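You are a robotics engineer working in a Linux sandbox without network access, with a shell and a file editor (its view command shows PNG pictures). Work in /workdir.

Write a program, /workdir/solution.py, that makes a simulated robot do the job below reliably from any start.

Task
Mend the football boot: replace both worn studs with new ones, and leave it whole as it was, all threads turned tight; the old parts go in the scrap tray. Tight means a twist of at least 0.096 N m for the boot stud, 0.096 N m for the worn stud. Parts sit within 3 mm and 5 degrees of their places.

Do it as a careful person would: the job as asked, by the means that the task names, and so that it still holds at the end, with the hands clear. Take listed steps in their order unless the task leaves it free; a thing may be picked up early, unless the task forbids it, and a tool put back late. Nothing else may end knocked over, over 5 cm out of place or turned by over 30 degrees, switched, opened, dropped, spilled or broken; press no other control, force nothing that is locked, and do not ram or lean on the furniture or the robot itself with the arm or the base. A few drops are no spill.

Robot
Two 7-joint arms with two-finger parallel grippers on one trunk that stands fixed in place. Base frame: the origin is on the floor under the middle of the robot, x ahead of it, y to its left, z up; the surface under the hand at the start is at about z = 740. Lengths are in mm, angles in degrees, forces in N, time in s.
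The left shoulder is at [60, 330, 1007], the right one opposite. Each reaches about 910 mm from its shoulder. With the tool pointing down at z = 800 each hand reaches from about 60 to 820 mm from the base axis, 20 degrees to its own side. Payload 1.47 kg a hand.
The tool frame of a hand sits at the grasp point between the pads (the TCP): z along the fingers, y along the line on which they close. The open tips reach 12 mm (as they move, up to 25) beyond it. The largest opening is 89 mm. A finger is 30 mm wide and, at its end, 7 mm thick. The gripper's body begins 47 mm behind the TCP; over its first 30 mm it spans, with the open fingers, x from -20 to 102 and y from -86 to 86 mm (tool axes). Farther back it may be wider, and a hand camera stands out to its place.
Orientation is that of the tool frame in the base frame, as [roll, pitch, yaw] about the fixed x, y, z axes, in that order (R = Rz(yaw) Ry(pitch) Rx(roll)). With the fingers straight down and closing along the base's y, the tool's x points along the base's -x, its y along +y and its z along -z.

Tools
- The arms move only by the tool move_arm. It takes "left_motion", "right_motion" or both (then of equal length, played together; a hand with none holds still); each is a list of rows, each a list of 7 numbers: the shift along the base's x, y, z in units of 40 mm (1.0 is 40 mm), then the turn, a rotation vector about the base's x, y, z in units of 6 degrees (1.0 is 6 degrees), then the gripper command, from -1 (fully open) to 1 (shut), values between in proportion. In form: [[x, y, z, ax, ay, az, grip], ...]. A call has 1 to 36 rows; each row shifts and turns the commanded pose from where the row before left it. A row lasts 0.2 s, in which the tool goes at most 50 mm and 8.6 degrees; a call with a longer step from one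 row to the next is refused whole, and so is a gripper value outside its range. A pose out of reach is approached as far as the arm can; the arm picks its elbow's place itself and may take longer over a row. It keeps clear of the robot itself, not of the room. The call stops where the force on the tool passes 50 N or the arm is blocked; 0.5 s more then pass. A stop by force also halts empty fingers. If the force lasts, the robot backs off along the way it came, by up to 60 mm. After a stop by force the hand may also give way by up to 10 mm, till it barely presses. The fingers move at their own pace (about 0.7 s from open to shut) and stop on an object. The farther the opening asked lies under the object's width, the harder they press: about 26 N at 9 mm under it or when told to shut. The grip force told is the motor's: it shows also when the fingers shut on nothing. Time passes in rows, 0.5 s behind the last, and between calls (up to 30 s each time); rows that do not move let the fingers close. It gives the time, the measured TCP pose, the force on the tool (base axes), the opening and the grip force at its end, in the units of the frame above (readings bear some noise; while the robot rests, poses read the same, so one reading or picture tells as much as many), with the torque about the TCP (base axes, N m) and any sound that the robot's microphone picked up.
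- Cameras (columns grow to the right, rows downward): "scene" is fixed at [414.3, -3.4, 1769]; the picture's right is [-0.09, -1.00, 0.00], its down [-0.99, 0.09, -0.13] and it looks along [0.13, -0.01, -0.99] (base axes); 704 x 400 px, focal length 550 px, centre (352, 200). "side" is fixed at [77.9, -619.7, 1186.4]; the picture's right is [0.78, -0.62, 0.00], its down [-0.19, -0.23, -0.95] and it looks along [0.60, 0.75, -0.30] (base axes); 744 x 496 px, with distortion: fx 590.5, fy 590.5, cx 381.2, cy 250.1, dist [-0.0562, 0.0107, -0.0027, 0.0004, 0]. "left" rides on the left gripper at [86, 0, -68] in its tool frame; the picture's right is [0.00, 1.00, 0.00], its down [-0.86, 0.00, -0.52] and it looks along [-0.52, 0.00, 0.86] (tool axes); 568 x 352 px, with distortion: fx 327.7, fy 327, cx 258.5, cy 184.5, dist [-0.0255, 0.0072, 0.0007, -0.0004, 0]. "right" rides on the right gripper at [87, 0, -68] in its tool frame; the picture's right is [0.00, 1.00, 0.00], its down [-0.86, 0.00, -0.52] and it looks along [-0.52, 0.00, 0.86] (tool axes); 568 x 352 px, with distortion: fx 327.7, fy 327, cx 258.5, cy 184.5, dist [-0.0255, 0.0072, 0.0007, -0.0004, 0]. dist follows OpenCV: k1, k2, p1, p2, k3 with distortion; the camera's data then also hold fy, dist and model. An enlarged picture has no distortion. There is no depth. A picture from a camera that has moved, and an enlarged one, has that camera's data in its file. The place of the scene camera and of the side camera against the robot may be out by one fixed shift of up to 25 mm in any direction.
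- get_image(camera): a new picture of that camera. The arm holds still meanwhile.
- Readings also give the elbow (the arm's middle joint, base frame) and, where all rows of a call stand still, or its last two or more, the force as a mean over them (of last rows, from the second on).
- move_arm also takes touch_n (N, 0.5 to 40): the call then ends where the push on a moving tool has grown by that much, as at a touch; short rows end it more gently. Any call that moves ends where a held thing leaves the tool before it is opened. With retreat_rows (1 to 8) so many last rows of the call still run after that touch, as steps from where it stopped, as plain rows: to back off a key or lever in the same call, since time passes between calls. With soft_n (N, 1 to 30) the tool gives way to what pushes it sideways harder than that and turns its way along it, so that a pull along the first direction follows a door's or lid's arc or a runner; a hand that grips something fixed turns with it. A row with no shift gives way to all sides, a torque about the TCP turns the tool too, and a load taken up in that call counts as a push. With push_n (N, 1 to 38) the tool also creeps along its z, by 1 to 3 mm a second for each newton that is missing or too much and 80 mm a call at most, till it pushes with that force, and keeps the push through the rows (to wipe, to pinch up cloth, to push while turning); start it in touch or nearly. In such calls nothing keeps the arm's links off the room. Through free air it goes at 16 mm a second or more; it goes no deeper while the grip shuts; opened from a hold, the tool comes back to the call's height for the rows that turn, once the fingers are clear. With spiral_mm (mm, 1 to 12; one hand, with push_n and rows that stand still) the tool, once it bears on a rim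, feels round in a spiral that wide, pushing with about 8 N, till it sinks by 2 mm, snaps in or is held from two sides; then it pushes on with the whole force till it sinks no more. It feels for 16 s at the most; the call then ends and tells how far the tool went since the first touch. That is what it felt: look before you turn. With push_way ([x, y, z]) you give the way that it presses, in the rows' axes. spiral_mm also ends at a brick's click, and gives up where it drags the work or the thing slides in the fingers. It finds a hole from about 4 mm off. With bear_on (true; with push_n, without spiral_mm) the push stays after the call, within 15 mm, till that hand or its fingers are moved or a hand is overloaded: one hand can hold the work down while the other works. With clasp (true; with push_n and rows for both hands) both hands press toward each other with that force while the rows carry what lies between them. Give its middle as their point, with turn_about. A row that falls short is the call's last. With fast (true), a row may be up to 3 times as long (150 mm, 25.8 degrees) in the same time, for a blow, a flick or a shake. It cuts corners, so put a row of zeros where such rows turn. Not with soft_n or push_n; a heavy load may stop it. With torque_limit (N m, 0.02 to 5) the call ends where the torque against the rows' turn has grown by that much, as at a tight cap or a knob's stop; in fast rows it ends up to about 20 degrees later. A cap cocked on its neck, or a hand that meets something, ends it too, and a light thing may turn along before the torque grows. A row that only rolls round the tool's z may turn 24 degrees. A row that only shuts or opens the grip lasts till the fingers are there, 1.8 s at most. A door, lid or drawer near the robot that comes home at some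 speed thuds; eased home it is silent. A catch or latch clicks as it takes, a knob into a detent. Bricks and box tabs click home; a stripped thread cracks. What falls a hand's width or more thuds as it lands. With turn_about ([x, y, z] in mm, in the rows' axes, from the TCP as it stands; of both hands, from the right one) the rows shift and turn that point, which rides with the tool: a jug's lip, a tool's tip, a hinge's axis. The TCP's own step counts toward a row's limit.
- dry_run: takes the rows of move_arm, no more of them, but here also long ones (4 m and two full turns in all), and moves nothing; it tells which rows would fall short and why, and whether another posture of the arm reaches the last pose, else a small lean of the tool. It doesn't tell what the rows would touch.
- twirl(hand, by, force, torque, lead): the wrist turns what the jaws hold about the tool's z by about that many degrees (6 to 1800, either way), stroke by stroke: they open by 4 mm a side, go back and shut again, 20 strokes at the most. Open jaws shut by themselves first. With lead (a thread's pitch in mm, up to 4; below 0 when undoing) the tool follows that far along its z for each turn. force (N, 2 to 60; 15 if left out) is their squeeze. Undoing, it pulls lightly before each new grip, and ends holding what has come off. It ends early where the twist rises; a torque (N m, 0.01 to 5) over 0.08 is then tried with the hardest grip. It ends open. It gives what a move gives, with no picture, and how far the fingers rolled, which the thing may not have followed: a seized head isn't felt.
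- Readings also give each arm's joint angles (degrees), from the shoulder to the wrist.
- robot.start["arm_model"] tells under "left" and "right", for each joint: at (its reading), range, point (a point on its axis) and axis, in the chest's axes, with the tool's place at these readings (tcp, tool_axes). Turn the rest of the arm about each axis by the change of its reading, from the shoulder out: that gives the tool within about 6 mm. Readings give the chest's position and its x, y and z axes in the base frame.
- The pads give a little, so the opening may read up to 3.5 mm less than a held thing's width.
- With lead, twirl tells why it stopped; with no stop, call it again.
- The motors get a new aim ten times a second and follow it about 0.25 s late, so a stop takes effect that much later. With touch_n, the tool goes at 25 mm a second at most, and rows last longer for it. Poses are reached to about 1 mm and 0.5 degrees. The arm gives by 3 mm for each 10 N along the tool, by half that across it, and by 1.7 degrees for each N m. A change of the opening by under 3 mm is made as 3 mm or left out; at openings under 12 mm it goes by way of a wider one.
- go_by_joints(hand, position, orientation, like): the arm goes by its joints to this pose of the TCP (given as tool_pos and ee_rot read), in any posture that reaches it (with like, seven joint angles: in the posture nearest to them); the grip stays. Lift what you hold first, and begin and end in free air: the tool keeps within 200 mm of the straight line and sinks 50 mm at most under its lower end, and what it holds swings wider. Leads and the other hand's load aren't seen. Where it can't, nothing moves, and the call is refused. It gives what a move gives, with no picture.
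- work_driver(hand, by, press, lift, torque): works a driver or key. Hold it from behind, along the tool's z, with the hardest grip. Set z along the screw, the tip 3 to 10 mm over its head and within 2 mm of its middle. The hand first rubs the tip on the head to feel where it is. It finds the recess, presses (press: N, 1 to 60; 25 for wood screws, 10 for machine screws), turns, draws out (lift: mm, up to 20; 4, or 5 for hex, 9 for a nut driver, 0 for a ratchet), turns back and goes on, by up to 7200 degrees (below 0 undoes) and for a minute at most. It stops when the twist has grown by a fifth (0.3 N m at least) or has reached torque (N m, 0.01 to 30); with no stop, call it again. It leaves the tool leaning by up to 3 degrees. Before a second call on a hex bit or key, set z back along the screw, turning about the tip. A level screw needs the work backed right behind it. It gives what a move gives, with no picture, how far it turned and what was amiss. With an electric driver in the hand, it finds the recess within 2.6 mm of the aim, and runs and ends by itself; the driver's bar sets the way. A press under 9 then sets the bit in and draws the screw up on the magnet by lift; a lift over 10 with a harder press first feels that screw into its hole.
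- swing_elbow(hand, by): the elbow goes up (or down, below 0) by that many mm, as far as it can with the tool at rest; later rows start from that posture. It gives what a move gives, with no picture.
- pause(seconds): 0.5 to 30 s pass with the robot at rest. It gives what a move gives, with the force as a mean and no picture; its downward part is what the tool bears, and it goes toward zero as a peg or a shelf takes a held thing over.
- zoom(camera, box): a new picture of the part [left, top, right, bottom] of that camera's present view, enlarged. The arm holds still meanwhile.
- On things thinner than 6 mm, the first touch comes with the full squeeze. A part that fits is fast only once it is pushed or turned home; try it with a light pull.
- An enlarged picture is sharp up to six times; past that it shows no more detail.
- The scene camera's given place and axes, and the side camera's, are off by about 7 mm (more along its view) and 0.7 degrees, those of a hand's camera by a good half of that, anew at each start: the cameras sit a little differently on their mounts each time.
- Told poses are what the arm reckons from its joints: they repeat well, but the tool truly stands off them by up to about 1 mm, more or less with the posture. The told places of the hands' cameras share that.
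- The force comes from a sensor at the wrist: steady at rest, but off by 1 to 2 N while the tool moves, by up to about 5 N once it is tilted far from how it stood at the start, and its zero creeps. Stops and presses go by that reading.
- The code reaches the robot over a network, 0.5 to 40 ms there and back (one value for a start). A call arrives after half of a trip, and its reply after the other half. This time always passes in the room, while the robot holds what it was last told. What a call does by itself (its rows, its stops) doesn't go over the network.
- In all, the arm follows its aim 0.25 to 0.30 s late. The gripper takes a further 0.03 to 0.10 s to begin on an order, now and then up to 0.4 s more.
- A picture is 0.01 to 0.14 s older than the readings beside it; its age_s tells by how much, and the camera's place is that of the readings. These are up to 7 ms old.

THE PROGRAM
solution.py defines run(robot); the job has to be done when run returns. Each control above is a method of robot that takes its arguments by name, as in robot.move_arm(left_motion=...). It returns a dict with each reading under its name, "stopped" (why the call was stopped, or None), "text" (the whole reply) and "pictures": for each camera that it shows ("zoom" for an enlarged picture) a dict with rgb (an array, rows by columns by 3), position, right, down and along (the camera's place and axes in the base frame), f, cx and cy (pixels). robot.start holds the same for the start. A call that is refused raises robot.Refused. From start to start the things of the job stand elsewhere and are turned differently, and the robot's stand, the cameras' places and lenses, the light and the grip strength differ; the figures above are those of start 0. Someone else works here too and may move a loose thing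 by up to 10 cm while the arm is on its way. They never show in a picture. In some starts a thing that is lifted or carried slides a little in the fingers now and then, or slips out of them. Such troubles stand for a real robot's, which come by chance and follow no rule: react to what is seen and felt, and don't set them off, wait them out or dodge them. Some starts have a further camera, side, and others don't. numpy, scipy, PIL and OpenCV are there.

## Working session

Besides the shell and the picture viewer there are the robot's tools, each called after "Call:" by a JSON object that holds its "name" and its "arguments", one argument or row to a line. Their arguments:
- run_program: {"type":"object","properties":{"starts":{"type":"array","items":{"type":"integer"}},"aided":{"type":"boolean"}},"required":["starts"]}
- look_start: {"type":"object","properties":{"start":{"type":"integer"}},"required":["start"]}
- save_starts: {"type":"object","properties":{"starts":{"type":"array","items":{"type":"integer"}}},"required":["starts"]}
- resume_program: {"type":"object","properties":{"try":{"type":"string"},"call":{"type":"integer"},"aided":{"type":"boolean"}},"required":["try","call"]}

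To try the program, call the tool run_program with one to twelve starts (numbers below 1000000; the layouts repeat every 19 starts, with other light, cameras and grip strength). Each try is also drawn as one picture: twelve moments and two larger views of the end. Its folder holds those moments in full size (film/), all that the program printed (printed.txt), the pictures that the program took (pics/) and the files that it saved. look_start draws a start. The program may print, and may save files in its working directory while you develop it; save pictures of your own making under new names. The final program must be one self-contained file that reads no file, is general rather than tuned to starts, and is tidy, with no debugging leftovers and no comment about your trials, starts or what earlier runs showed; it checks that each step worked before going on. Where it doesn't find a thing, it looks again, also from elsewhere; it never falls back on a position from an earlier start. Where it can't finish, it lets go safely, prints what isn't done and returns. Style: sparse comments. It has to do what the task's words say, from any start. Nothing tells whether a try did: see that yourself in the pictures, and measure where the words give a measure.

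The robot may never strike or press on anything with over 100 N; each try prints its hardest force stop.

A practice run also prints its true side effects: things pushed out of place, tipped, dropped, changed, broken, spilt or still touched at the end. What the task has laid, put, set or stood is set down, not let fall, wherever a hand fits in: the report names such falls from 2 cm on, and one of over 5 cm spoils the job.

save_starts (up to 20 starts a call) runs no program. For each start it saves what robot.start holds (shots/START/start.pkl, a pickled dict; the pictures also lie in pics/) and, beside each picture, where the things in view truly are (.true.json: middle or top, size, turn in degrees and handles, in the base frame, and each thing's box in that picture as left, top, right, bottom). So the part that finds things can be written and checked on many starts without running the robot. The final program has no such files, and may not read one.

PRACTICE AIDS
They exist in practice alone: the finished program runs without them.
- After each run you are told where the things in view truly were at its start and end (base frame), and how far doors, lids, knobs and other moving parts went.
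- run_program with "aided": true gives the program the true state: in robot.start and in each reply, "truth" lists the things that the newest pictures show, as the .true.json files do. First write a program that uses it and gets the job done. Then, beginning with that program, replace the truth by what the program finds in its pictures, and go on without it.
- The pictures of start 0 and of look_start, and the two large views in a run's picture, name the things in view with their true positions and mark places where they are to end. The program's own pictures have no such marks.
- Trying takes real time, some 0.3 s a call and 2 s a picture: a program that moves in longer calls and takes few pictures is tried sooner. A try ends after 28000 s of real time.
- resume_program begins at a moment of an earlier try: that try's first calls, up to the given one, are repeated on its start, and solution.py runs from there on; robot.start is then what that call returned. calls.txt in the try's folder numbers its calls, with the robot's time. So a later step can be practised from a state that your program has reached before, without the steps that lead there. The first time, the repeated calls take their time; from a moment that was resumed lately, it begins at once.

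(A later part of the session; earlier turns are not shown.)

```bash
cd /workdir && cat src/p1.py src/p2.py src/p2b.py
```

```text
"""Replace the two worn studs of a football boot. Lengths are in mm, angles in degrees."""
import itertools
from contextlib import suppress
from dataclasses import dataclass, field
from functools import cached_property

import cv2
import numpy as np
from scipy.spatial.transform import Rotation

UP = np.array([0.0, 0.0, 1.0])
TOOL_DOWN = np.diag([-1.0, 1.0, -1.0])

TABLE_Z = 740.0
SOLE_Z = TABLE_Z + 146
SEAT_Z = TABLE_Z + 152.4
PLATE_Z = TABLE_Z + 11
BLOCK_Z = TABLE_Z + 18
TRAY_FLOOR_Z = TABLE_Z + 4
TRAY_RIM_Z = TABLE_Z + 25

SOLE_OUTLINE = np.array([(1, -133), (18, -131), (32, -118), (42, -95), (47, -58), (42, -18), (31, 21), (32, 84),
                         (28, 112), (14, 132), (-10, 132), (-23, 120), (-30, 98), (-36, 32), (-44, -23), (-44, -51),
                         (-37, -89), (-26, -116), (-14, -130)])
SOCKETS = np.array([(-21.5, 97), (21.5, 97), (-31, -28), (31, -28), (-24, -84), (32, -84)])
TRAY_HALF = np.array([60, 50])
BLOCK_HALF = np.array([60, 30])
CARD_HALF_WIDTH = 212
CARD_LEAN = 30

SHANK = 4.8
HEX_HEIGHT = 8.0
PITCH = 0.8
FULL_GAP = 88.9
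FINGER_TIP = 25.0
FINGER_HALF = 15.0


class Setback(Exception):
    """A step did not go as planned; the scene has to be looked at anew."""


# ---------------------------------------------------------------- geometry

def turn(rotvec):
    return Rotation.from_rotvec(np.radians(rotvec)).as_matrix()


def spin(angle):
    return turn(np.multiply.outer(angle, UP))


def rotvec_of(matrix):
    return np.degrees(Rotation.from_matrix(matrix).as_rotvec())


def square_up(axes):
    return Rotation.from_matrix(np.array(axes, float).T).as_matrix()


def unit(v):
    return v / np.maximum(np.linalg.norm(v, axis=-1, keepdims=True), 1e-9)


def distance(a, b):
    return float(np.linalg.norm(np.subtract(a, b)))


def heading(v):
    return np.degrees(np.arctan2(v[1], v[0]))


def angle_between(a, b):
    return np.degrees(np.arccos(np.clip(unit(a) @ unit(b), -1, 1)))


def swing(a, b):
    """The shortest rotation vector that takes direction a to direction b."""
    return unit(np.cross(a, b)) * angle_between(a, b)


def at_height(p, z):
    return np.array([p[0], p[1], z], float)


@dataclass(eq=False)
class Pose:
    p: np.ndarray
    R: np.ndarray

    def __matmul__(self, other):
        if isinstance(other, Pose):
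            return Pose(self.p + self.R @ other.p, self.R @ other.R)
        return np.asarray(other, float) @ self.R.T + self.p

    @property
    def inverse(self):
        return Pose(-self.R.T @ self.p, self.R.T)

    @property
    def axis(self):
        return self.R[:, 2]

    @property
    def is_level(self):
        return self.axis[2] > -0.5

    def moved(self, shift):
        return Pose(self.p + shift, self.R)

    def turned(self, rotvec, about):
        return Pose(about + turn(rotvec) @ (self.p - about), turn(rotvec) @ self.R)

    def angle_to(self, other):
        return np.linalg.norm(rotvec_of(other.R @ self.R.T))


# ---------------------------------------------------------------- pictures and edge fitting

class View:
    """An undistorted picture and the camera's pose (x right, y down, z along)."""

    def __init__(self, picture, camera, wood=0.0):
        self.rgb = np.asarray(picture["rgb"])
        self.camera = camera
        self.wood = wood
        self.f = picture["f"]
        self.centre = np.array([picture["cx"], picture["cy"]]) - 0.5
        self.clear = np.ones(self.rgb.shape[:2], np.uint8)
        self._edges = {}

    def hide(self, points):
        """Mark the part of the picture that a convex thing covers."""
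        cv2.fillConvexPoly(self.clear, cv2.convexHull(self.project(points).astype(np.int32)), 0)

    def project(self, points):
        local = self.camera.inverse @ points
        return self.centre + self.f * local[..., :2] / np.maximum(local[..., 2:], 1.0)

    def on_plane(self, pixels, z):
        flat = (np.asarray(pixels, float) - self.centre) / self.f
        rays = np.concatenate([flat, np.ones_like(flat[..., :1])], -1) @ self.camera.R.T
        return self.camera.p + rays * (z - self.camera.p[2]) / np.minimum(rays[..., 2:], -0.05)

    def scale_at(self, point):
        return self.f / max((self.camera.inverse @ point)[2], 1.0)

    @cached_property
    def tint(self):
        """Redness, blueness and lightness, as logarithms of ratios to the table's wood."""
        logs = log_colour(self.rgb) - self.wood
        return logs[..., 0] - logs[..., 1], logs[..., 2] - logs[..., 1], logs.mean(2)

    def edges(self, blur):
        if blur not in self._edges:
            self._edges[blur] = cv2.GaussianBlur(self.edges(0), (0, 0), blur) if blur else edge_field(self.rgb)
        return self._edges[blur]


def camera_of(picture):
    return Pose(np.array(picture["position"], float), square_up([picture[k] for k in ("right", "down", "along")]))


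def wood_colour(rgb):
    return np.median(log_colour(rgb).reshape(-1, 3), 0)


def log_colour(rgb):
    return np.log(cv2.GaussianBlur(rgb.astype(np.float32), (0, 0), 0.8) + 8)


def edge_field(rgb, floor=0.008):
    """Per pixel the doubled angle of the colour gradient as a vector, of length 1 on any clear edge."""
    smooth = np.log(cv2.GaussianBlur(rgb.astype(np.float32), (0, 0), 1.2) + 30)
    gx, gy = (cv2.Sobel(smooth, cv2.CV_32F, *d, scale=1 / 8) for d in ((1, 0), (0, 1)))
    xx, yy, xy = (gx * gx).mean(2), (gy * gy).mean(2), (gx * gy).mean(2)
    return np.dstack([xx - yy, 2 * xy]) / (xx + yy + floor ** 2)[..., None]


def sample(image, pixels):
    flat = np.asarray(pixels, np.float32)
    return cv2.remap(np.asarray(image, np.float32), flat.reshape(-1, flat.shape[-2], 2), None, cv2.INTER_LINEAR)


def edge_weights(runs):
    """What edge_field shows on image edges with these directions, times their lengths."""
    dx, dy = runs[..., 0], runs[..., 1]
    length = np.hypot(dx, dy) + 1e-9
    return np.stack([dy * dy - dx * dx, -2 * dx * dy], -1) / length[..., None], length


def edge_match(view, points, runs, blur):
    """Mean agreement (up to 1) of the picture with each set of short model edges."""
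    pixels = view.project(points)
    weights, length = edge_weights(view.project(points + runs) - pixels)
    return (sample(view.edges(blur), pixels) * weights).sum((-1, -2)) / length.sum(-1)


def ring(sides, radius):
    return spin(np.arange(sides) * 360 / sides)[:, :2, 0] * radius


def rectangle(half):
    return np.array([(1, 1), (-1, 1), (-1, -1), (1, -1)]) * half


class Shape:
    """The edges of a stack of convex solids, each (outline, lower z, upper z, taper, has a crisp top)."""

    def __init__(self, *solids):
        self.solids, rows = [], []
        for outline, z0, z1, taper, crisp in solids:
            sides = len(outline)
            low, high = np.c_[outline, np.full(sides, z0)], np.c_[outline * taper, np.full(sides, z1)]
            faces = unit(np.cross(np.roll(low, -1, 0) - low, high - low))
            self.solids.append((np.vstack([faces, UP, -UP]), np.r_[(faces * low).sum(1), z1, -z0]))
            for k in range(sides):
                for a, b, other, sharp in ((low[k], high[k], faces[k - 1], sides <= 6),
                                           (low[k], low[(k + 1) % sides], -UP, True),
                                           (high[k], high[(k + 1) % sides], UP, crisp)):
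                    count = min(int(np.ceil(np.linalg.norm(b - a) / 1.5)), 30)
                    rows += [(a + (b - a) * (i + 0.5) / count, (b - a) / count, faces[k], other, sharp)
                             for i in range(count)]
        self.points, self.runs, self.face_a, self.face_b, self.sharp = map(np.array, zip(*rows))

    def visible(self, eye):
        """Points and runs of the edges that show from eye, in the shape's own frame."""
        rays = unit(eye - self.points)
        a, b = (rays * self.face_a).sum(1) > 0, (rays * self.face_b).sum(1) > 0
        shows = np.where(self.sharp, a | b, a ^ b)
        for normals, offsets in self.solids:
            closing = rays @ normals.T
            reach = (offsets - 0.15 - self.points @ normals.T) / np.where(closing == 0, 1e-9, closing)
            enters = np.where(closing < 0, reach, 0).max(1)
            shows &= enters >= np.where(closing >= 0, reach, np.inf).min(1)
        return self.points[shows], self.runs[shows]


def stud_shape(height, taper):
    """The origin is on the face that bears on the boot; z points to the tip, x to a corner of the hexagon."""
    return Shape((ring(12, 2.4), -SHANK, 0, 1, False), (ring(6, 9.8), 0, HEX_HEIGHT, 1, True),
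                 (ring(18, 8.2), HEX_HEIGHT, height, taper, False))


NEW_STUD = stud_shape(17.3, 0.68)
WORN_STUD = stud_shape(12.0, 0.865)
SOCKET = Shape((ring(30, 10.4), SOLE_Z - SEAT_Z, 0, 1, True), (ring(20, 4.4), 0, 0.1, 1, True),
               (ring(20, 3.55), 0, 0.1, 1, True))
BLOCK = Shape((rectangle(BLOCK_HALF), TABLE_Z, BLOCK_Z, 1, True),
              *((rectangle([2.8, 2.8]) + [x, 0], BLOCK_Z, BLOCK_Z + 0.1, 1, True) for x in (-30, 30)))


def climb(score, spread, rounds=18, count=160):
    """Cross-entropy search around zero; score(samples, mean, progress) rates a batch."""
    random = np.random.default_rng(0)
    mean, factor = np.zeros(len(spread)), np.diag(spread).astype(float)
    for i in range(rounds):
        samples = mean + random.standard_normal((count, len(factor))) @ factor
        best = samples[np.argsort(-score(samples, mean, i / rounds))[:count // 8]]
        factor = np.vstack([0.6 * factor, 0.8 * (best - mean) / np.sqrt(len(best))])
        factor = np.linalg.qr(factor, mode="r")
        mean = best.mean(0)
    return mean


def refine(views, shape, guess, shift=(1.2, 1.2, 0.6), twist=(2, 2, 5), grain=0.15):
    """Fit a shape near guess, given the spreads of its pose in the views' axes. Returns the pose and the match."""
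    spread = np.r_[shift, twist]
    middle = shape.points.mean(0)
    pivot = guess @ middle

    def poses(samples):
        R = turn(samples[:, 3:]) @ guess.R
        return pivot + samples[:, :3] - R @ middle, R

    def match(samples, mean, blur):
        p, R = poses(np.vstack([samples, mean]))
        back = R[:-1].transpose(0, 2, 1)
        total = 0
        for view in views:
            points, runs = shape.visible(Pose(p[-1], R[-1]).inverse @ view.camera.p)
            pixels = max(1, round(blur * view.scale_at(pivot)))
            total = total + edge_match(view, points @ back + p[:-1, None], runs @ back, pixels)
        return total / len(views)

    def score(samples, mean, progress):
        blur = grain * (4 if progress < 0.25 else 2 if progress < 0.5 else 1)
        return match(samples, mean, blur) - 0.002 * ((samples / spread) ** 2).sum(1)

    best = climb(score, spread)
    p, R = poses(best[None])
    return Pose(p[0], R[0]), float(match(best[None], best, grain)[0])


def stamp_match(field, pixels, weights):
    """For every pixel, the agreement of an edge field with edges at these offsets from it."""
    size = int(np.abs(pixels).max()) + 2
    kernel = np.zeros((2 * size + 1, 2 * size + 1, 2), np.float32)
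    cols, rows = (np.round(pixels).astype(int) + size).T
    np.add.at(kernel, (rows, cols), weights)
    return sum(cv2.filter2D(field[..., c], -1, kernel[..., c], borderType=cv2.BORDER_CONSTANT) for c in (0, 1))


def search(view, shape, near, stances, radius, twist=(2, 2, 5)):
    """Search along the line of sight to near for a shape in the given stances, each an orientation and a height."""
    scale = view.scale_at(near)
    shrink = min(1.0, 2.5 / scale)
    edges = cv2.resize(view.edges(max(1, round(0.5 * scale))), None, fx=shrink, fy=shrink,
                       interpolation=cv2.INTER_AREA)
    rows, cols = np.indices(edges.shape[:2])
    target, middle, found = view.project(near), shape.points.mean(0), []
    outside = np.hypot(cols / shrink - target[0], rows / shrink - target[1]) > radius * scale
    for R, z in stances:
        offset = R @ middle
        guess = Pose(view.on_plane(target, z + offset[2]) - offset, R)
        points, runs = shape.visible(guess.inverse @ view.camera.p)
        pixels = view.project(guess @ points)
        weights, length = edge_weights(view.project(guess @ (points + runs)) - pixels)
        match = stamp_match(edges, (pixels - target) * shrink, weights / length.sum()) - outside
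        pixel = (np.array(np.unravel_index(match.argmax(), match.shape))[::-1] + 0.5) / shrink - 0.5
        found.append((match.max(), Pose(view.on_plane(pixel, z + offset[2]) - offset, R)))
    picks = []
    for _, pose in sorted(found, key=lambda entry: -entry[0]):
        if len(picks) < 5 and all(angle_between(pose.axis, other.axis) > 12 or abs(pose.p[2] - other.p[2]) > 1
                                  for other in picks):
            picks.append(pose)
    return max((refine([view], shape, pose, twist=twist) for pose in picks), key=lambda fit: fit[1])


def find_mouth(view, near):
    pose, match = search(view, SOCKET, near, [(np.eye(3), SEAT_Z)], 16, (0.1, 0.1, 0.1))
    return pose.p, match


def upright_stances(*heights):
    return [(spin(roll), z) for z in heights for roll in range(0, 60, 10)]


def resting_stances(shape, floor):
    """The ways in which a loose stud rests on a level surface: on either end, on a flat, or tipped either way."""
    stances = upright_stances(floor + SHANK, *([floor] if floor == BLOCK_Z else []))
    stances += [(spin(roll) @ turn([180, 0, 0]), floor + shape.points[:, 2].max() + 0.6) for roll in range(0, 60, 10)]
    for tilt, rise in ((38, 5.25), (90, 8.5), (106, 10.4)):
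        stances += [(spin(yaw) @ turn([0, tilt, 0]), floor + rise) for yaw in range(0, 360, 10)]
    return stances


# The outline of an open finger as its camera sees it, in the tool's frame.
FINGER_OUTLINE = np.array([(14.8, 51.5, 0), (14.8, 51.5, 11.3), (14.8, 44.3, 11.3), (-15, 44.3, 11.3), (-15, 44.45, -10)])


def fit_mount(view):
    """The true pose of a hand camera on its tool, from a view (posed in tool axes) of the open fingers."""
    grey = view.rgb.astype(np.float32).mean(2)
    dark, light = np.percentile(grey, [5, 50])
    backdrop = np.clip((grey - dark) / (light - dark) * 2.5 - 0.6, 0, 1).astype(np.float32)
    outlines = FINGER_OUTLINE, (FINGER_OUTLINE * [1, -1, 1])[::-1]
    runs = np.vstack([np.diff(line, axis=0) for line in outlines])
    starts = np.vstack([line[:-1] for line in outlines])
    points = np.vstack([starts + runs * t for t in np.linspace(0.3, 0.7, 7)])
    runs = unit(np.tile(runs, (7, 1)))
    normals = unit(view.project(points + runs) - view.project(points))[:, ::-1] * [-1, 1]
    spread = np.array([2.5, 2.5, 2.5, 0.25, 0.25, 0.25])
    soft = {blur: cv2.GaussianBlur(backdrop, (0, 0), blur) for blur in (12, 5, 2)}

    def contrast(samples, blur):
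        pixels = view.project(points @ turn(samples[:, 3:]).transpose(0, 2, 1) + samples[:, None, :3])
        return (sample(soft[blur], pixels + normals * blur) - sample(soft[blur], pixels - normals * blur)).mean(1)

    def score(samples, _, progress):
        blur = 12 if progress < 0.2 else 5 if progress < 0.4 else 2
        return contrast(samples, blur) - 0.002 * ((samples / spread) ** 2).sum(1)

    best = climb(score, spread, rounds=30, count=300)
    return Pose(best[:3], turn(best[3:])).inverse @ view.camera, float(contrast(best[None], 2)[0])
```

```bash
cd /workdir && cat src/p3.py src/p4.py src/p5.py
```

```text
# ---------------------------------------------------------------- finding things by colour

def green(red, blue, light):
    return np.clip((-red - 0.55) / 0.15, -1, 1)


def scarlet(red, blue, light):
    return np.clip((red - 0.45) / 0.1, -1, 1)


def orange(red, blue, light):
    return np.clip(red / 0.08, -1, 1) * (np.abs(red) < 0.25) * (blue < 0.1)


def paper(red, blue, light):
    return 1.0 * ((blue > 0.12) & (light > -0.25)) - ((np.abs(red) < 0.15) & (np.abs(blue) < 0.08))


def silver(red, blue, light):
    return (blue > 0.1) & (light > -0.65) & (red > -0.45) & (red < 0.1)


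def brown(red, blue, light):
    return (red > 0.05) & (red < 0.4) & (blue < -0.08) & (light < -0.5)


def find_outline(views, colour, outline, z, yaws, least):
    """The pose of a level patch of this colour and outline at height z, or None."""
    centre, yaw = np.array([600.0, 0.0]), 0
    extent = np.linalg.norm(outline, axis=1).max() + 16
    marks = [colour(*view.tint) * view.clear for view in views]
    for step, half, turns in ((4, (360, 620), yaws), (1, (extent + 10,) * 2, np.arange(-4, 4.1))):
        xs, ys = (c + np.arange(-h, h + 1, step) for c, h in zip(centre, half))
        grid = np.stack(np.broadcast_arrays(xs[None], ys[:, None], z), -1)
        pixels = [view.project(grid) for view in views]
        seen = sum(sample(view.clear, at) for view, at in zip(views, pixels))
        evidence = sum(sample(mark, at) for mark, at in zip(marks, pixels)) / np.maximum(seen, 1)
        size, found = int(extent / step), []
        for angle in yaw + np.asarray(turns):
            corners = np.round((outline @ spin(angle)[:2, :2].T / step + size) * 16).astype(np.int32)
            inside, border = np.zeros((2, 2 * size + 1, 2 * size + 1), np.uint8)
            cv2.fillPoly(inside, [corners], 1, shift=4)
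            cv2.polylines(border, [corners], True, 1, 24 // step, shift=4)
            ring, inside = border > inside, inside if step > 1 else inside & border
            match = cv2.filter2D(evidence, -1, inside / inside.sum() - ring / ring.sum(),
                                 borderType=cv2.BORDER_CONSTANT)
            found.append((match.max(), angle, grid.reshape(-1, 3)[match.argmax(), :2]))
        score, yaw, centre = max(found, key=lambda entry: entry[0])
        if step > 1 and score < least:
            return None
    return Pose(at_height(centre, 0), spin(yaw))


def find_tray(views, before):
    yaws = np.arange(-90, 90, 6) + (heading(before.R[:, 0]) if before else 0)
    return find_outline(views, scarlet, rectangle(TRAY_HALF + [6, 3]), TABLE_Z + 17, yaws, 1.0)


def find_boot(views):
    return find_outline(views, green, SOLE_OUTLINE, SOLE_Z, range(0, 360, 6), 1.0)


def find_card(view, boot):
    """The pose of the lower edge of the card that leans behind the boot, or None."""
    def border(margin):
        half = CARD_HALF_WIDTH + margin
        points = [(0, y, -margin) for y in np.linspace(-half, half, 30)]
        points += [(0, y, z) for y in (-half, half) for z in np.linspace(10, 130, 15)]
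        return points @ turn([0, CARD_LEAN, 0]).T

    def score(samples, margin):
        origins = at_height(boot.p, TABLE_Z) + samples[:, None] * [1, 1, 0]
        inner, outer = (border(m) @ spin(samples[:, 2]).transpose(0, 2, 1) + origins for m in (-margin, margin))
        return (sample(mark, view.project(inner)) - sample(mark, view.project(outer))).mean(1)

    mark = cv2.GaussianBlur(np.float32(paper(*view.tint)), (0, 0), 1)
    grid = np.array(list(itertools.product(range(80, 280, 10), range(-200, 201, 10), range(-24, 25, 4))), float)
    rough = grid[score(grid, 14).argmax()]
    best = rough + climb(lambda samples, *_: score(rough + samples, 6), (8, 8, 3))
    if score(best[None], 8)[0] < 0.6:
        return None
    return Pose(at_height(boot.p, TABLE_Z) + best * [1, 1, 0], spin(best[2]))


def find_specks(view, colour, z):
    """Pixels at which a stud-sized speck of this colour shows, the likeliest first."""
    xs, ys = np.arange(200, 1000, 2.0), np.arange(-650, 650, 2.0)
    pixels = view.project(np.stack(np.broadcast_arrays(xs[None], ys[:, None], z), -1))
    marks = sample(colour(*view.tint) * view.clear, pixels)
    speck = cv2.GaussianBlur(marks, (0, 0), 2) - 2 * cv2.GaussianBlur(marks, (0, 0), 7)
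    peaks = (speck > 0.06) & (speck == cv2.dilate(speck, np.ones((11, 11))))
    return pixels[peaks][np.argsort(-speck[peaks])]


def share_of(view, colour, point, radius=6):
    """The share of a disc around a point that has this colour."""
    steps = np.linspace(-1, 1, 9)
    disc = np.array([(x, y) for x in steps for y in steps if np.hypot(x, y) <= 1])
    return float(sample(colour(*view.tint) > 0, view.project(point) + disc * radius * view.scale_at(point)).mean())


# ---------------------------------------------------------------- what stands where

@dataclass(eq=False)
class Stud:
    shape: Shape
    pose: Pose

    @property
    def middle(self):
        return self.pose @ (UP * HEX_HEIGHT / 2)


@dataclass
class Box:
    frame: Pose
    half: tuple
    low: float
    high: float
    rounding: float = 0.0

    def gaps(self, points):
        """Signed distances sideways and upright."""
        x, y, z = self.frame.R.T @ (points - self.frame.p).T
        long, wide = np.subtract(self.half, self.rounding)
        return past_corner(abs(x) - long, abs(y) - wide) - self.rounding, np.maximum(self.low - z, z - self.high)


def past_corner(a, b):
    """The signed distance from a right-angled corner, given those from its two sides."""
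    return np.sqrt(np.maximum(a, 0) ** 2 + np.maximum(b, 0) ** 2) + np.minimum(np.maximum(a, b), 0)


def part(frame, x, y, *size):
    return Box(frame @ Pose(np.array([x, y, 0.0]), np.eye(3)), *size)


@dataclass
class Scene:
    boot: Pose = None
    tray: Pose = None
    block: Pose = None
    card: Pose = None
    fitted: dict = field(default_factory=dict)
    loose: list = field(default_factory=list)
    failed_grasps: list = field(default_factory=list)

    def socket(self, k):
        return self.boot @ [*SOCKETS[k], SEAT_Z]

    def floors(self):
        """The things with a level top that a stud can rest on."""
        boxes = [Box(Pose(np.zeros(3), np.eye(3)), (2000, 2000), 0, TABLE_Z)]
        if self.boot:
            boxes += [part(self.boot, 0, 6.5, (60, 129), TABLE_Z, PLATE_Z, 18),
                      part(self.boot, 1, -56, (50, 85), SOLE_Z - 40, SOLE_Z, 44),
                      part(self.boot, -1, 10, (42, 70), SOLE_Z - 92, SOLE_Z, 25),
                      part(self.boot, 0, 80, (38, 57), PLATE_Z, SOLE_Z, 30)]
        if self.block:
            boxes.append(Box(self.block, BLOCK_HALF, TABLE_Z, BLOCK_Z))
        if self.tray:
            boxes.append(Box(self.tray, TRAY_HALF, TABLE_Z, TRAY_FLOOR_Z))
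        return boxes

    def fixtures(self):
        boxes = self.floors()
        if self.boot:
            boxes += [part(self.boot, x, y, (10.5, 10.5), SOLE_Z, SEAT_Z, 10.5) for x, y in SOCKETS]
        if self.tray:
            long, wide = TRAY_HALF
            for side in (-1, 1):
                boxes += [part(self.tray, side * (long - 3), 0, (5, wide), TABLE_Z, TRAY_RIM_Z),
                          part(self.tray, 0, side * (wide - 3), (long, 5), TABLE_Z, TRAY_RIM_Z)]
        if self.card:
            leaning = self.card @ Pose(np.zeros(3), turn([0, CARD_LEAN, 0]))
            boxes.append(part(leaning, 96, 0, (100, CARD_HALF_WIDTH + 10), 0, 320))
        return boxes

    def obstacles(self, without=None):
        boxes = self.fixtures()
        for stud in [*self.fitted.values(), *self.loose]:
            if stud and (without is None or distance(stud.middle, without) > 15):
                boxes.append(Box(stud.pose, (10, 10), -SHANK, 18.5, 10))
        return boxes

    def floor_under(self, point):
        return max(box.high for box in self.fixtures()
                   if box.frame.axis[2] > 0.99 and box.high < max(point[2], TABLE_Z + 1) and box.gaps(point)[0] < 0)

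    def in_tray(self, point):
        return bool((np.abs(self.tray.inverse @ point)[:2] < TRAY_HALF - 4).all())

    def failures_near(self, tool):
        return sum(distance(tool.p, other.p) < 15 and tool.angle_to(other) < 14 for other in self.failed_grasps)

    def resting_places(self, view, pixel):
        """Where a stud that shows at this pixel may be: (point, floor) for each surface in plain sight there."""
        places, fixtures = {}, self.fixtures()
        for floor in self.floors():
            point = view.on_plane(pixel, floor.high + 9)
            sight = point + unit(view.camera.p - point) * np.arange(10, 260, 3)[:, None]
            if (floor.gaps(point)[0] < -3 and clearance(point, fixtures) > 3 and clearance(sight, fixtures) > -2
                    and clearance(point, self.obstacles()) > 4):
                places[floor.high] = point
        return [(point, z) for z, point in places.items()]


def clearance(points, boxes):
    return min(past_corner(*box.gaps(points)).min() for box in boxes)


def surface_points(x, y, z, step):
    """Points on the faces of a box, given by its ranges."""
    axes = [np.linspace(a, b, int(np.ceil(abs(b - a) / step)) + 1) for a, b in (x, y, z)]
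    grid = np.stack(np.meshgrid(*axes, indexing="ij"), -1)
    shell = np.ones(grid.shape[:3], bool)
    shell[1:-1, 1:-1, 1:-1] = False
    return grid[shell]


HAND_BODY = np.vstack([surface_points(*box, 16) for box in (
    ((-13, 13), (-63, 63), (-75, -36)), ((-26, 26), (-50, 50), (-80, -45)), ((-38, 38), (-50, 50), (-150, -80)),
    ((-55, -32), (-17, 17), (-120, -80)), ((35, 90), (-10, 10), (-135, -90)), ((74, 110), (-20, 20), (-104, -64)),
    ((-45, 45), (-45, 45), (-290, -150)))])
FINGER = np.vstack([surface_points((-FINGER_HALF, FINGER_HALF), (0, 7), (15, FINGER_TIP), 4),
                    surface_points((-FINGER_HALF, FINGER_HALF), (0, 13), (-13, 12), 7),
                    surface_points((-13, 13), (4, 26), (-36, -15), 9)])


def hand_points(*gaps):
    fingers = np.vstack([FINGER + [0, gap / 2, 0] for gap in gaps])
    return np.vstack([HAND_BODY, fingers, fingers * [1, -1, 1]])


# ---------------------------------------------------------------- arms and hands

class Arm:
    """Kinematics of one arm. Postures keep the third joint at zero, which holds the elbow up and inboard."""

    def __init__(self, model, chest):
        self.rest, self.limits = np.array(model["at"]), np.array(model["range"])
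        self.points, self.axes = chest @ model["point"], unit(np.array(model["axis"]) @ chest.R.T)
        self.tool = chest @ Pose(np.array(model["tcp"]), square_up(model["tool_axes"]))

    def outward(self, point):
        return unit(at_height(point - self.points[0], 0))

    def forward(self, joints):
        frame, points, axes = Pose(np.zeros(3), np.eye(3)), [], []
        for point, axis, R in zip(self.points, self.axes, turn(self.axes * (joints - self.rest)[:, None])):
            points.append(frame @ point)
            axes.append(frame.R @ axis)
            frame = frame @ Pose(point - R @ point, R)
        return frame @ self.tool, np.array(points), np.array(axes)

    def solve(self, goal):
        """Joint angles for a tool pose, the limits aside; None if it is out of reach."""
        outward = self.outward(goal @ [0, 0, -250])
        lean = np.degrees(np.arctan2(goal.axis @ outward, -goal.axis[2]))
        bend = (25, 0, 125, 180, 70) if goal.is_level else (0, 0, 110, 0, max(70 - 1.4 * lean, 25))
        joints = np.array([heading(outward) * np.sign(self.axes[0, 2]), *bend, 0])
        tool, _, axes = self.forward(joints)
        joints[6] = rotvec_of(turn(swing(goal.axis, tool.axis)) @ goal.R @ tool.R.T) @ axes[6]
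        misses = [np.inf] * 4
        while len(misses) < 34:
            tool, points, axes = self.forward(joints)
            error = np.r_[goal.p - tool.p, 300 * np.radians(rotvec_of(goal.R @ tool.R.T))]
            misses.append(np.linalg.norm(error))
            if misses[-1] < 0.3:
                return (joints + 180) % 360 - 180
            if misses[-1] > 0.9 * misses[-4]:
                break
            jacobian = np.vstack([np.cross(axes, tool.p - points).T, 300 * axes.T]) * [1, 1, 0, 1, 1, 1, 1]
            step = np.linalg.solve(jacobian.T @ jacobian + 100 * np.eye(7), jacobian.T @ error)
            joints = joints + np.degrees(step) * min(1, 0.4 / np.abs(step).max())
        return None

    def allows(self, joints):
        """Within the limits, and with the wrist bent well away from straight."""
        return (joints is not None and joints[5] > 12
                and (joints > self.limits[:, 0] + 5).all() and (joints < self.limits[:, 1] - 5).all())

    def within_reach(self, pose, most=12):
        """The pose, leant about the fingertips as little as the arm's length demands; None if that is too much."""
        outward = self.outward(pose.p)
        for lean in range(most + 1):
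            leant = pose.turned(np.cross(outward, UP) * lean, pose @ [0, 0, FINGER_TIP])
            if self.solve(leant.moved(outward * 6)) is not None:
                return leant
        return None

    def drawn_back(self, pose, z):
        """The pose drawn back to at least this height, and then set upright."""
        way = UP if pose.is_level else -pose.axis
        raised = pose.moved(way * max(0, z - pose.p[2]) / way[2])
        lean = swing(pose.axis, -UP)
        upright = raised.turned(lean, raised.p).moved(at_height(pose.axis, 0) * -75)
        return self.within_reach(raised), self.within_reach(upright if np.linalg.norm(lean) > 13 else raised)


def looking_down(x, y, z, yaw):
    """The tool pointing down, with its camera looking toward the given heading."""
    return Pose(np.array([x, y, z], float), spin(yaw) @ TOOL_DOWN)


class Hand:
    def __init__(self, robot, side):
        start = robot.start
        self.robot, self.side = robot, side
        self.sign = 1 if side == "left" else -1
        self.arm = Arm(start["arm_model"][side], Pose(np.array(start["chest position"]), square_up(start["chest axes"])))
        self.note(start)
        self.aim, self.grip, self.wood = self.pose, -1.0, 0.0
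        self.held = self.taken_at = None
        self.lens = start["pictures"][side]
        self.mount = self.pose.inverse @ camera_of(self.lens)

    def own_side(self, x, y, z, yaw):
        """A pose looking down, given for the left hand and mirrored for the right."""
        return looking_down(x, y * self.sign, z, yaw * self.sign)

    def note(self, reply):
        rot = Rotation.from_euler("xyz", reply[f"{self.side}_ee_rot"], degrees=True)
        self.pose = Pose(np.array(reply[f"{self.side}_tool_pos"], float), rot.as_matrix())
        self.joints = np.array(reply[f"{self.side}_joint angles"], float)
        self.gap = reply[f"{self.side}_finger_gap"]
        self.lift_force = reply[f"{self.side}_contact_force"][2]
        self.rolled = reply.get("fingers rolled", 0)

    def call(self, control, **arguments):
        """Run a control of the robot; returns why it stopped early, or an empty string."""
        try:
            reply = getattr(self.robot, control)(**arguments)
        except self.robot.Refused as refusal:
            self.aim = self.pose
            raise Setback(f"{control} was refused: {refusal}") from None
        self.note(reply)
        stopped = reply["stopped"] or ""
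        if stopped or control == "twirl" or distance(self.aim.p, self.pose.p) > 1.5 or self.aim.angle_to(self.pose) > 1:
            self.aim = self.pose
        if self.held and self.gap < 9:
            self.held = None
            self.open_to(30)
            raise Setback(f"a stud slipped from the {self.side} hand")
        return stopped

    def play(self, row, count=1, **options):
        rows = [[*map(float, row), float(self.grip)]] * count
        return self.call("move_arm", **{f"{self.side}_motion": rows}, **options)

    def move(self, goal, speed=120, **options):
        """Go straight to a pose; returns why the move stopped early, or an empty string."""
        shift, twist = goal.p - self.aim.p, rotvec_of(goal.R @ self.aim.R.T)
        count = int(np.ceil(max(np.linalg.norm(shift) / (speed * 0.2), np.linalg.norm(twist) / 6, 1)))
        for done in range(0, count, 36):
            rows = min(36, count - done)
            self.aim = self.aim.turned(twist * rows / count, self.aim.p).moved(shift * rows / count)
            stopped = self.play(np.r_[shift / 40, twist / 6] / count, rows, **options)
            if stopped:
                return stopped
        return ""

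    def go(self, goal, speed=120, **options):
        if distance(goal.p, self.aim.p) > 0.8 or goal.angle_to(self.aim) > 0.4:
            stopped = self.move(goal, speed, **options)
            if stopped or distance(goal.p, self.pose.p) > 8:
                raise Setback(f"the {self.side} hand did not arrive: {stopped or 'it fell short'}")

    def open_to(self, gap):
        self.held, self.grip = None, max(-1, 1 - 2 * gap / FULL_GAP)
        self.play(np.zeros(6))

    def shut(self):
        self.grip = 1
        self.play(np.zeros(6))

    def outline(self):
        points = hand_points(self.gap)
        return np.vstack([points, self.held.pose @ self.held.shape.points[::4]]) if self.held else points

    def room(self, joints, points, boxes):
        """The clearance of the hand and the wrist in a posture."""
        tool, centres, _ = self.arm.forward(joints)
        return min(clearance(tool @ points, boxes), clearance(centres[5], boxes) - 50)

    def route(self, goal, boxes):
        """A free way to the goal: straight moves out, postures to cross by, and straight moves in."""
        points = self.outline()
        for z, (back, up) in itertools.product((TABLE_Z + 90, SOLE_Z + 110, SOLE_Z + 170),
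                                               ((0, 0), (0, 50), (110, 0), (110, 70))):
            out, back_in = (self.arm.drawn_back(pose, max(z, SOLE_Z + 110) if pose.is_level else z)
                            for pose in (self.pose, goal))
            if not all(out + back_in):
                continue
            stops = [(pose, self.arm.solve(pose)) for pose in (out[1], back_in[1])]
            stops[0][1][6] += 360 * round((self.joints[6] - stops[0][1][6]) / 360) * (not self.pose.is_level)
            needed = min(15, min(clearance(pose @ points, boxes) for pose in out + back_in) - 1)
            if back or up:
                halfway = self.arm.forward((stops[0][1] + stops[1][1]) / 2)[0]
                halfway = halfway.moved(UP * up - self.arm.outward(halfway.p) * back)
                stops.insert(1, (halfway, self.arm.solve(halfway)))
            if (needed > 3 and all(self.arm.allows(joints) for _, joints in stops[1:])
                    and all(self.is_free(a, b, points, boxes, needed) for (_, a), (_, b) in zip(stops, stops[1:]))):
                return out, stops[1:], back_in[0]
        raise Setback(f"the {self.side} hand has no free way")

    def is_free(self, a, b, points, boxes, needed):
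        path = np.linspace(a, b, int(np.abs(b - a)[:6].max() / 2 + abs(b - a)[6] / 8) + 3)
        track = np.array([self.arm.forward(q)[0].p for q in path])
        swerve = np.linalg.norm(track - np.linspace(track[0], track[-1], len(track)), axis=1).max()
        return (swerve < 170 and track[:, 2].min() > min(track[0, 2], track[-1, 2]) - 35
                and all(self.room(q, points, boxes) > needed for q in path))

    def travel(self, goal, scene):
        if distance(goal.p, self.pose.p) < (110 if goal.is_level else 15) and goal.angle_to(self.pose) < 20:
            return self.go(goal)
        out, stops, above = self.route(goal, scene.obstacles())
        for pose in out:
            self.go(pose)
        for pose, joints in stops:
            self.aim = pose
            stopped = self.call("go_by_joints", hand=self.side, position=pose.p.tolist(), like=joints.tolist(),
                                orientation=Rotation.from_matrix(pose.R).as_euler("xyz", degrees=True).tolist())
            if stopped:
                raise Setback(f"the {self.side} hand did not arrive: {stopped}")
        self.go(above)
        self.go(goal, 80)

    def snap(self, point=None, size=0):
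        """A view from the hand's camera: all of it, or enlarged so that it spans size around a point."""
        camera = self.pose @ self.mount
        middle = half = np.array(self.lens["rgb"].shape[1::-1]) / 2
        if point is not None:
            wide = View(self.lens, camera)
            half = middle * np.clip(size / 2 * wide.scale_at(point) / middle[1], 1 / 6, 1)
            middle = np.clip(wide.project(point), half, 2 * middle - half)
        box = [int(round(v)) for v in (*(middle - half), *(middle + half))]
        view = View(self.robot.zoom(camera=self.side, box=box)["pictures"]["zoom"], camera, self.wood)
        for side in (-1, 1):
            view.hide(self.pose @ ((FINGER + [0, self.gap / 2, 0]) * [1, side, 1]))
        return view

    def look_at_grip(self):
        """Measure how the stud sits between the fingers."""
        view = self.snap(self.pose @ self.held.middle, 50)
        view.camera = self.mount
        stances = [self.held.pose.turned([0, tilt, 0], self.held.middle) for tilt in (0, -12, 12)]
        pose, match = max((refine([view], self.held.shape, guess.moved([x, 0, z]), (1.2, 0.3, 1.2), (1.5, 4, 1.5))
                           for guess in stances for x, z in ((0, 0), (-3, 0), (3, 0), (0, 3))), key=lambda fit: fit[1])
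        if match > 0.3:
            self.held.pose = pose
```

```bash
cd /workdir && cat src/p6.py src/dev.py
```

```text
# ---------------------------------------------------------------- choosing grasps

HOVER = 28


@dataclass
class Grasp:
    tool: Pose
    gap: float
    cost: float
    fits: bool = False


def is_workable(hand, pose, points, boxes, needed):
    if pose is None or clearance(pose @ points, boxes) < needed:
        return False
    joints = hand.arm.solve(pose)
    return hand.arm.allows(joints) and hand.room(joints, points, boxes) >= needed


def standoff(hand, tool, lift=35):
    return hand.arm.within_reach(tool.moved(-tool.axis * lift))


def socket_lookouts(hand, tool):
    """Two poses near the one for setting a stud in, from which the camera sees the socket past either finger."""
    above = tool.moved(UP * HOVER - at_height(tool.axis, 0) * 40)
    aside = at_height(tool.R[:, 1], 0) * (45 if tool.is_level else 32)
    return [hand.arm.within_reach(above.moved(aside * side)) for side in (-1, 1)]


def plan_insertion(hand, scene, grip, socket, spare=0.7):
    """The cost and tool pose for standing a stud, held at grip, on the mouth of a socket; None if there is no way."""
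    if (grip.R.T @ [1, 0, 0])[2] < -0.45:
        return None
    mouth = socket + UP * SHANK
    boxes, points = scene.obstacles(without=mouth + UP * 4), hand_points(17, 30)
    sideways = np.cross(hand.arm.outward(mouth), UP)
    options = []
    for tilt, roll in itertools.product((0, -3, 3, -6, 6), range(0, 360, 15)):
        tool = Pose(mouth, spin(roll)).turned(sideways * tilt, socket) @ grip.inverse
        aslant = angle_between(at_height(tool.axis, 0), hand.arm.outward(mouth))
        # A level tool points past the arm's plane, so that the wrist rolls up over it as it swings level.
        joints = hand.arm.solve(tool) if 17 < aslant < 50 or not tool.is_level else None
        if hand.arm.allows(joints):
            strain = abs(aslant - 28) / 30 if tool.is_level else abs(joints[4]) / 60 + abs(joints[6]) / 300
            options.append((0.4 * abs(tilt) + strain + min(tool.angle_to(hand.pose), 60) / 60, tool))
    for cost, tool in sorted(options, key=lambda option: option[0]):
        if (is_workable(hand, tool, points, boxes, spare) and is_workable(hand, tool.moved(UP * 8), points, boxes, 5)
                and hand.arm.solve(tool.moved(hand.arm.outward(mouth) * 8 + UP * 12)) is not None
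                and all(is_workable(hand, pose, points, boxes, 7) for pose in socket_lookouts(hand, tool))):
            return cost, tool
    return None


def closing_lines(stud):
    """Ways to close on a stud: the line, the point to close on, the width there and an extra cost."""
    axis = stud.pose.axis
    if abs(axis[2]) > 0.93:
        # The fingers settle best on a stud where its corners show.
        return [(unit(at_height(stud.pose.R @ spin(a)[:, 0], 0)), stud.middle, 19.6 if a % 60 else 17, 2 * bool(a % 60))
                for a in range(0, 360, 15)]
    across = unit(np.cross(UP, axis))
    return [option for side in (-1, 1) for option in ((across * side, stud.middle, 19.6, 0),
                                                      (np.cross(across, UP) * side, stud.pose @ (UP * 6), 24, 4))]


def grasp_options(hand, scene, stud):
    floor, rise = scene.floor_under(stud.middle), stud.pose.axis[2]
    depths, least = ((4.5,), 2) if rise > 0.93 else ((7, 4.5), 3) if rise > 0.5 else ((7,), 3)
    for (closing, centre, width, extra), lean, offset in itertools.product(
            closing_lines(stud), (0, -3, 3, -6, 6, -9, 9, -12, 12, -18, 18, -26, 26, -36, 36, -48, 48),
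            (0, -4, 4, -7, 7, -9, 9, -10, 10, -11, 11)):
        down = turn(closing * lean) @ -UP
        R = np.column_stack([np.cross(closing, down), closing, down])
        dip = FINGER_HALF * abs(R[2, 0]) + offset * R[2, 0]
        room = (centre[2] - floor - 1.1 - dip) / -down[2]
        for depth in {min(depth, room) for depth in depths if room >= least}:
            tool = Pose(centre - R @ [offset, 0, FINGER_TIP - depth], R)
            cost = extra + abs(lean) / 15 + 0.3 * (depths[0] - depth) + 0.1 * abs(offset)
            cost += min(tool.angle_to(hand.pose), 120) / 120 + 2 * scene.failures_near(tool)
            yield Grasp(tool, width + 12, cost)
            yield Grasp(tool, width + 6, cost + 1)


def plan_grasp(hand, scene, stud, socket=None):
    """The best grasp on a stud; if a socket is given, grasps from which it can be set in there are preferred."""
    if distance(hand.arm.points[0], stud.middle) > 930:
        return None
    boxes, best, insertions = scene.obstacles(without=stud.middle), None, {}
    for grasp in sorted(grasp_options(hand, scene, stud), key=lambda option: option.cost):
        if best and grasp.cost > best.cost:
            break
        grip = grasp.tool.inverse @ stud.pose
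        points = hand_points(grasp.gap - 6, grasp.gap)
        pad = grip.inverse @ (FINGER[FINGER[:, 2] > 10] * [1, 0, 1])
        overhang = -pad[:, 2].min()
        may_fit = socket is not None and overhang < 2.4 and abs(grip.axis[1]) < 0.3
        if socket is not None and not may_fit and best and grasp.cost + 10 > best.cost:
            continue
        if not (is_workable(hand, grasp.tool, points, boxes, 0.8)
                and hand.arm.solve(grasp.tool.moved(hand.arm.outward(grasp.tool.p) * 6)) is not None
                and all(is_workable(hand, standoff(hand, grasp.tool, lift), points, boxes, 1.5)
                        for lift in (6, 35, 80, 130))):
            continue
        grasp.cost += 0.6 * max(0, 5 - clearance(grasp.tool.moved(-grasp.tool.axis * 5) @ points, boxes))
        if may_fit:
            key = tuple(np.round(np.r_[grip.p / 2, grip.axis * 20]))
            if key not in insertions:
                insertions[key] = plan_insertion(hand, scene, grip, socket, spare=2)
            grasp.fits = insertions[key] is not None
        if socket is not None:
            grasp.cost += insertions[key][0] if grasp.fits else 10
        if best is None or grasp.cost < best.cost:
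            best = grasp
    return best


def plan_turning_grasp(hand, scene, stud):
    """A grasp along the axis of a stud on the boot, as nearly upright as the arm can make it."""
    boxes, options = scene.obstacles(without=stud.middle), []
    for angle in range(0, 360, 60):
        upright = looking_down(*stud.pose.p + UP * (FINGER_TIP + 2.2), heading(stud.pose.R[:, 0]) + 90 + angle)
        tool = hand.arm.within_reach(upright, 5)
        if tool and all(is_workable(hand, pose, hand_points(30), boxes, 0.3) for pose in (tool, standoff(hand, tool))):
            cost = round(tool.angle_to(upright)) + 3 * scene.failures_near(tool)
            options.append(Grasp(tool, 29, cost + min(tool.angle_to(hand.pose), 120) / 150))
    return min(options, key=lambda grasp: grasp.cost, default=None)


def plan_set_down(hand, scene, spots, floor):
    """A tool pose that rests the held stud on one of the spots, leaning as it did when it was taken."""
    rest = hand.taken_at
    if (rest @ hand.held.pose).axis[2] < -0.8:
        # A stud that stood on its tip is leant so far that it comes to lie.
        rest = rest.turned(rest.R[:, 1] * 40, rest.p)
    stud, lowest = rest @ hand.held.pose, (rest @ hand.outline())[:, 2].min()
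    boxes, points, options = scene.obstacles(), hand_points(hand.gap, hand.gap + 12), []
    for (rank, spot), yaw in itertools.product(enumerate(spots), range(0, 360, 20)):
        tool = rest.turned(UP * yaw, stud.p).moved(at_height(spot - stud.p, floor - lowest))
        away = 1 - (spin(yaw) @ stud.axis)[1] * hand.sign
        options.append((rank + 0.8 * away + tool.angle_to(hand.pose) / 360, tool))
    for _, tool in sorted(options, key=lambda option: option[0]):
        if all(is_workable(hand, standoff(hand, tool, lift), points, boxes, 10) for lift in (16, 40, 90, 150)):
            return hand.arm.within_reach(tool)
    return None




# ======== DEV LOGGING (not in final) ========
import pickle as _pk, time as _time, functools as _ft
_LOG=open('log.txt','w',buffering=1); _N=[0]; _CALLS=[0]; _T=[0.0]; _JOB=[None]; _TRUTH=[None]
def _log(*a): print('[%d t%.0f]'%(_CALLS[0],_T[0]),*a,file=_LOG)
def _fp(P): return 'None' if P is None else '(%.1f %.1f %.1f|tilt %.1f hd %.0f x %.0f)'%(*P.p,angle_between(P.axis,UP),heading(P.axis),heading(P.R[:,0]))
class _Proxy:
    def __init__(s,r): s._r=r; s.start=r.start; s.Refused=r.Refused
    def __getattr__(s,n):
        f=getattr(s._r,n)
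        def g(**k):
            _CALLS[0]+=1
            try: r=f(**k)
            except s.Refused as e: _log('REFUSED',n,k,e); raise
            if r.get('truth'): _TRUTH[0]=r['truth']
            if 't' in r and n!='get_image':
                _T[0]=r['t']; h=k.get('hand') or ('left' if 'left_motion' in k else 'right')
                hand=[x for x in _JOB[0].hands if x.side==h][0]
                extra=[l for l in r['text'].split('\n') if not l.startswith(('t:','left_','right_','chest ','left joints','right joints','stopped','stops so'))]
                o={a:b for a,b in k.items() if a not in('hand','left_motion','right_motion','position','orientation','like','push_way')}
                dq=np.round(np.array(r[h+'_joint angles'])-k['like']).astype(int).tolist() if 'like' in k else ''
                _log('   ',n[:5],h[0],r[h+'_tool_pos'],'e',np.round(r[h+'_tool_pos']-hand.aim.p,1).tolist(),'g',r[h+'_finger_gap'],'F',r[h+'_contact_force'],'q',np.round(r[h+'_joint angles']).astype(int).tolist(),dq,o or '',r['stopped'] or '',' / '.join(extra))
            return r
        return g
_CLS={c.__name__:c for c in (Pose,Stud,Scene,Hand,Arm,Job)}
def _plain(x):
    if type(x).__name__ in _CLS: return {'_c':type(x).__name__,**{k:_plain(v) for k,v in vars(x).items() if k not in('robot','_last','left','right')}}
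    if isinstance(x,Shape): return {'_s':x is NEW_STUD}
    if isinstance(x,dict): return {k:(np.zeros((*v.shape[:2],0)) if k=='rgb' else _plain(v)) for k,v in x.items()}
    if isinstance(x,(list,tuple)): return type(x)(map(_plain,x))
    return x
def _thaw(x):
    if isinstance(x,dict):
        if '_s' in x: return NEW_STUD if x['_s'] else WORN_STUD
        d={k:_thaw(v) for k,v in x.items() if k!='_c'}
        if '_c' not in x: return d
        o=object.__new__(_CLS[x['_c']]); vars(o).update(d); return o
    if isinstance(x,(list,tuple)): return type(x)(map(_thaw,x))
    return x
def _resume(robot,state,calls=0):
    job=_JOB[0]=_thaw(state); job.left,job.right=job.hands; job.robot=_Proxy(robot); _CALLS[0]=calls
    for h in job.hands:
        h.robot=_Proxy(robot); h.lens['rgb']=np.zeros((*h.lens['rgb'].shape[:2],3),np.uint8)
        if 'left_tool_pos' in robot.start: h.note(robot.start); h.aim=h.pose
    return job
def _true(p,r=14):
    t=_TRUTH[0] or []; t=t['things'] if isinstance(t,dict) else t
    return ['%s/%s'%(np.round(np.array(x['centre'])-p,1).tolist(),x.get('tilt')) for x in t if 'centre' in x and 'stud' in x['name'] and distance(x['centre'],p)<r] or ''
def _trace(cls,names):
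    for n in names:
        def mk(f,n=n):
            @_ft.wraps(f)
            def g(self,*a,**k):
                if n in('insert','next_step','tighten'): _pk.dump(_plain(self),open('s%d.pkl'%_CALLS[0],'wb'))
                _log('>',n,*[x.side if isinstance(x,Hand) else _fp(x.pose) if isinstance(x,Stud) else x for x in a if isinstance(x,(Hand,Stud,int,np.integer))])
                try: return f(self,*a,**k)
                except Setback as e: _log('! SETBACK in',n,e); raise
            return g
        setattr(cls,n,mk(getattr(cls,n)))
_trace(Job,'calibrate find_loose pick_loose set_down put_on_table scrap insert unscrew tighten move_over fetch_new fetch_worn next_step'.split())
def _save(view,shape,pose,tag,match):
    im=view.rgb.copy(); pts,_=shape.visible(pose.inverse@view.camera.p)
    for u in view.project(pose@pts): cv2.circle(im,tuple((u*16).astype(int).tolist()),14,(255,0,255),-1,cv2.LINE_AA,4)
    _N[0]+=1; name='o%03d_%s'%(_N[0],tag); cv2.putText(im,'%.2f'%match,(5,340),0,.7,(255,255,0),2); cv2.imwrite(name+'.jpg',im[...,::-1]); return name
_search=search
def search(view,shape,near,stances,*a):
    pose,m=_search(view,shape,near,stances,*a); tag='new' if shape is NEW_STUD else 'worn' if shape is WORN_STUD else 'block' if shape is BLOCK else 'socket'
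    name=_save(view,shape,pose,tag,m); _log('  search',name,_fp(pose),'m %.2f'%m,'near',np.round(near,1).tolist(),_true(pose@(UP*6.5)) if 'new'==tag else '')
    _pk.dump((cv2.imencode('.png',view.rgb)[1],view.camera.p,view.camera.R,view.f,view.centre,view.wood,near,stances,a,pose.p,pose.R),open(name+'.pkl','wb'))
    return pose,m
_snap=Hand.snap
def _snap2(self,*a): self._last=_snap(self,*a); return self._last
Hand.snap=_snap2
_lag=Hand.look_at_grip
def _lag2(self):
    before=self.held.pose; r=_lag(self); v=self._last
    m=refine([v],self.held.shape,self.held.pose,(.01,)*3,(.01,)*3)[1]; name=_save(v,self.held.shape,self.held.pose,'grip',m)
    _log('  grip',name,_fp(before),'->',_fp(self.held.pose),'m %.2f'%m,_true(self.pose@self.held.pose@(UP*6.5)))
    _pk.dump((cv2.imencode('.png',v.rgb)[1],v.camera.p,v.camera.R,v.f,v.centre,v.wood,before.p,before.R,self.gap,self.held.shape is WORN_STUD),open(name+'.pkl','wb')); return r
Hand.look_at_grip=_lag2
_fm=fit_mount
def fit_mount(view):
    m,q=_fm(view); _log('  mount',m.p.round(1),'q %.2f'%q); return m,q
_lm=Job.locate_mouth
def _lm2(self,hand,tool,near):
    p=_lm(self,hand,tool,near); _log('  MOUTH',p.round(1),'near',near.round(1)); self._mouth=p; return p
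Job.locate_mouth=_lm2
_tt=Job.thread_takes
def _tt2(self,hand,tool):
    r=_tt(self,hand,tool); _log('  PECK',r,'tip-mouth',(hand.pose@hand.held.pose@(UP*-SHANK)-self._mouth).round(1)); return r
Job.thread_takes=_tt2
_sv=Job.survey
def _sv2(self):
    _sv(self); s=self.scene; _log('= survey',*['%s %s'%(n,p and '%.0f %.0f %.0f'%(*p.p[:2],heading(p.R[:,0]))) for n,p in (('boot',s.boot),('tray',s.tray),('block',s.block),('card',s.card))])
Job.survey=_sv2
_pg=plan_grasp
def plan_grasp(hand,scene,stud,socket=None):
    t=_time.time(); g=_pg(hand,scene,stud,socket)
    _log('  plan',hand.side,None if g is None else '%s gap %.0f cost %.1f fits %s grip %s'%(_fp(g.tool),g.gap,g.cost,g.fits,_fp(g.tool.inverse@stud.pose)),'%.1fs'%(_time.time()-t)); return g
_init=Job.__init__
def _init2(self,robot): _JOB[0]=self; _init(self,robot)
Job.__init__=_init2
_run=run
def run(robot):
    t=_time.time()
    try: _run(_Proxy(robot))
    finally: _log('real %.0f cpu %.0f'%(_time.time()-t,_time.process_time()))
```

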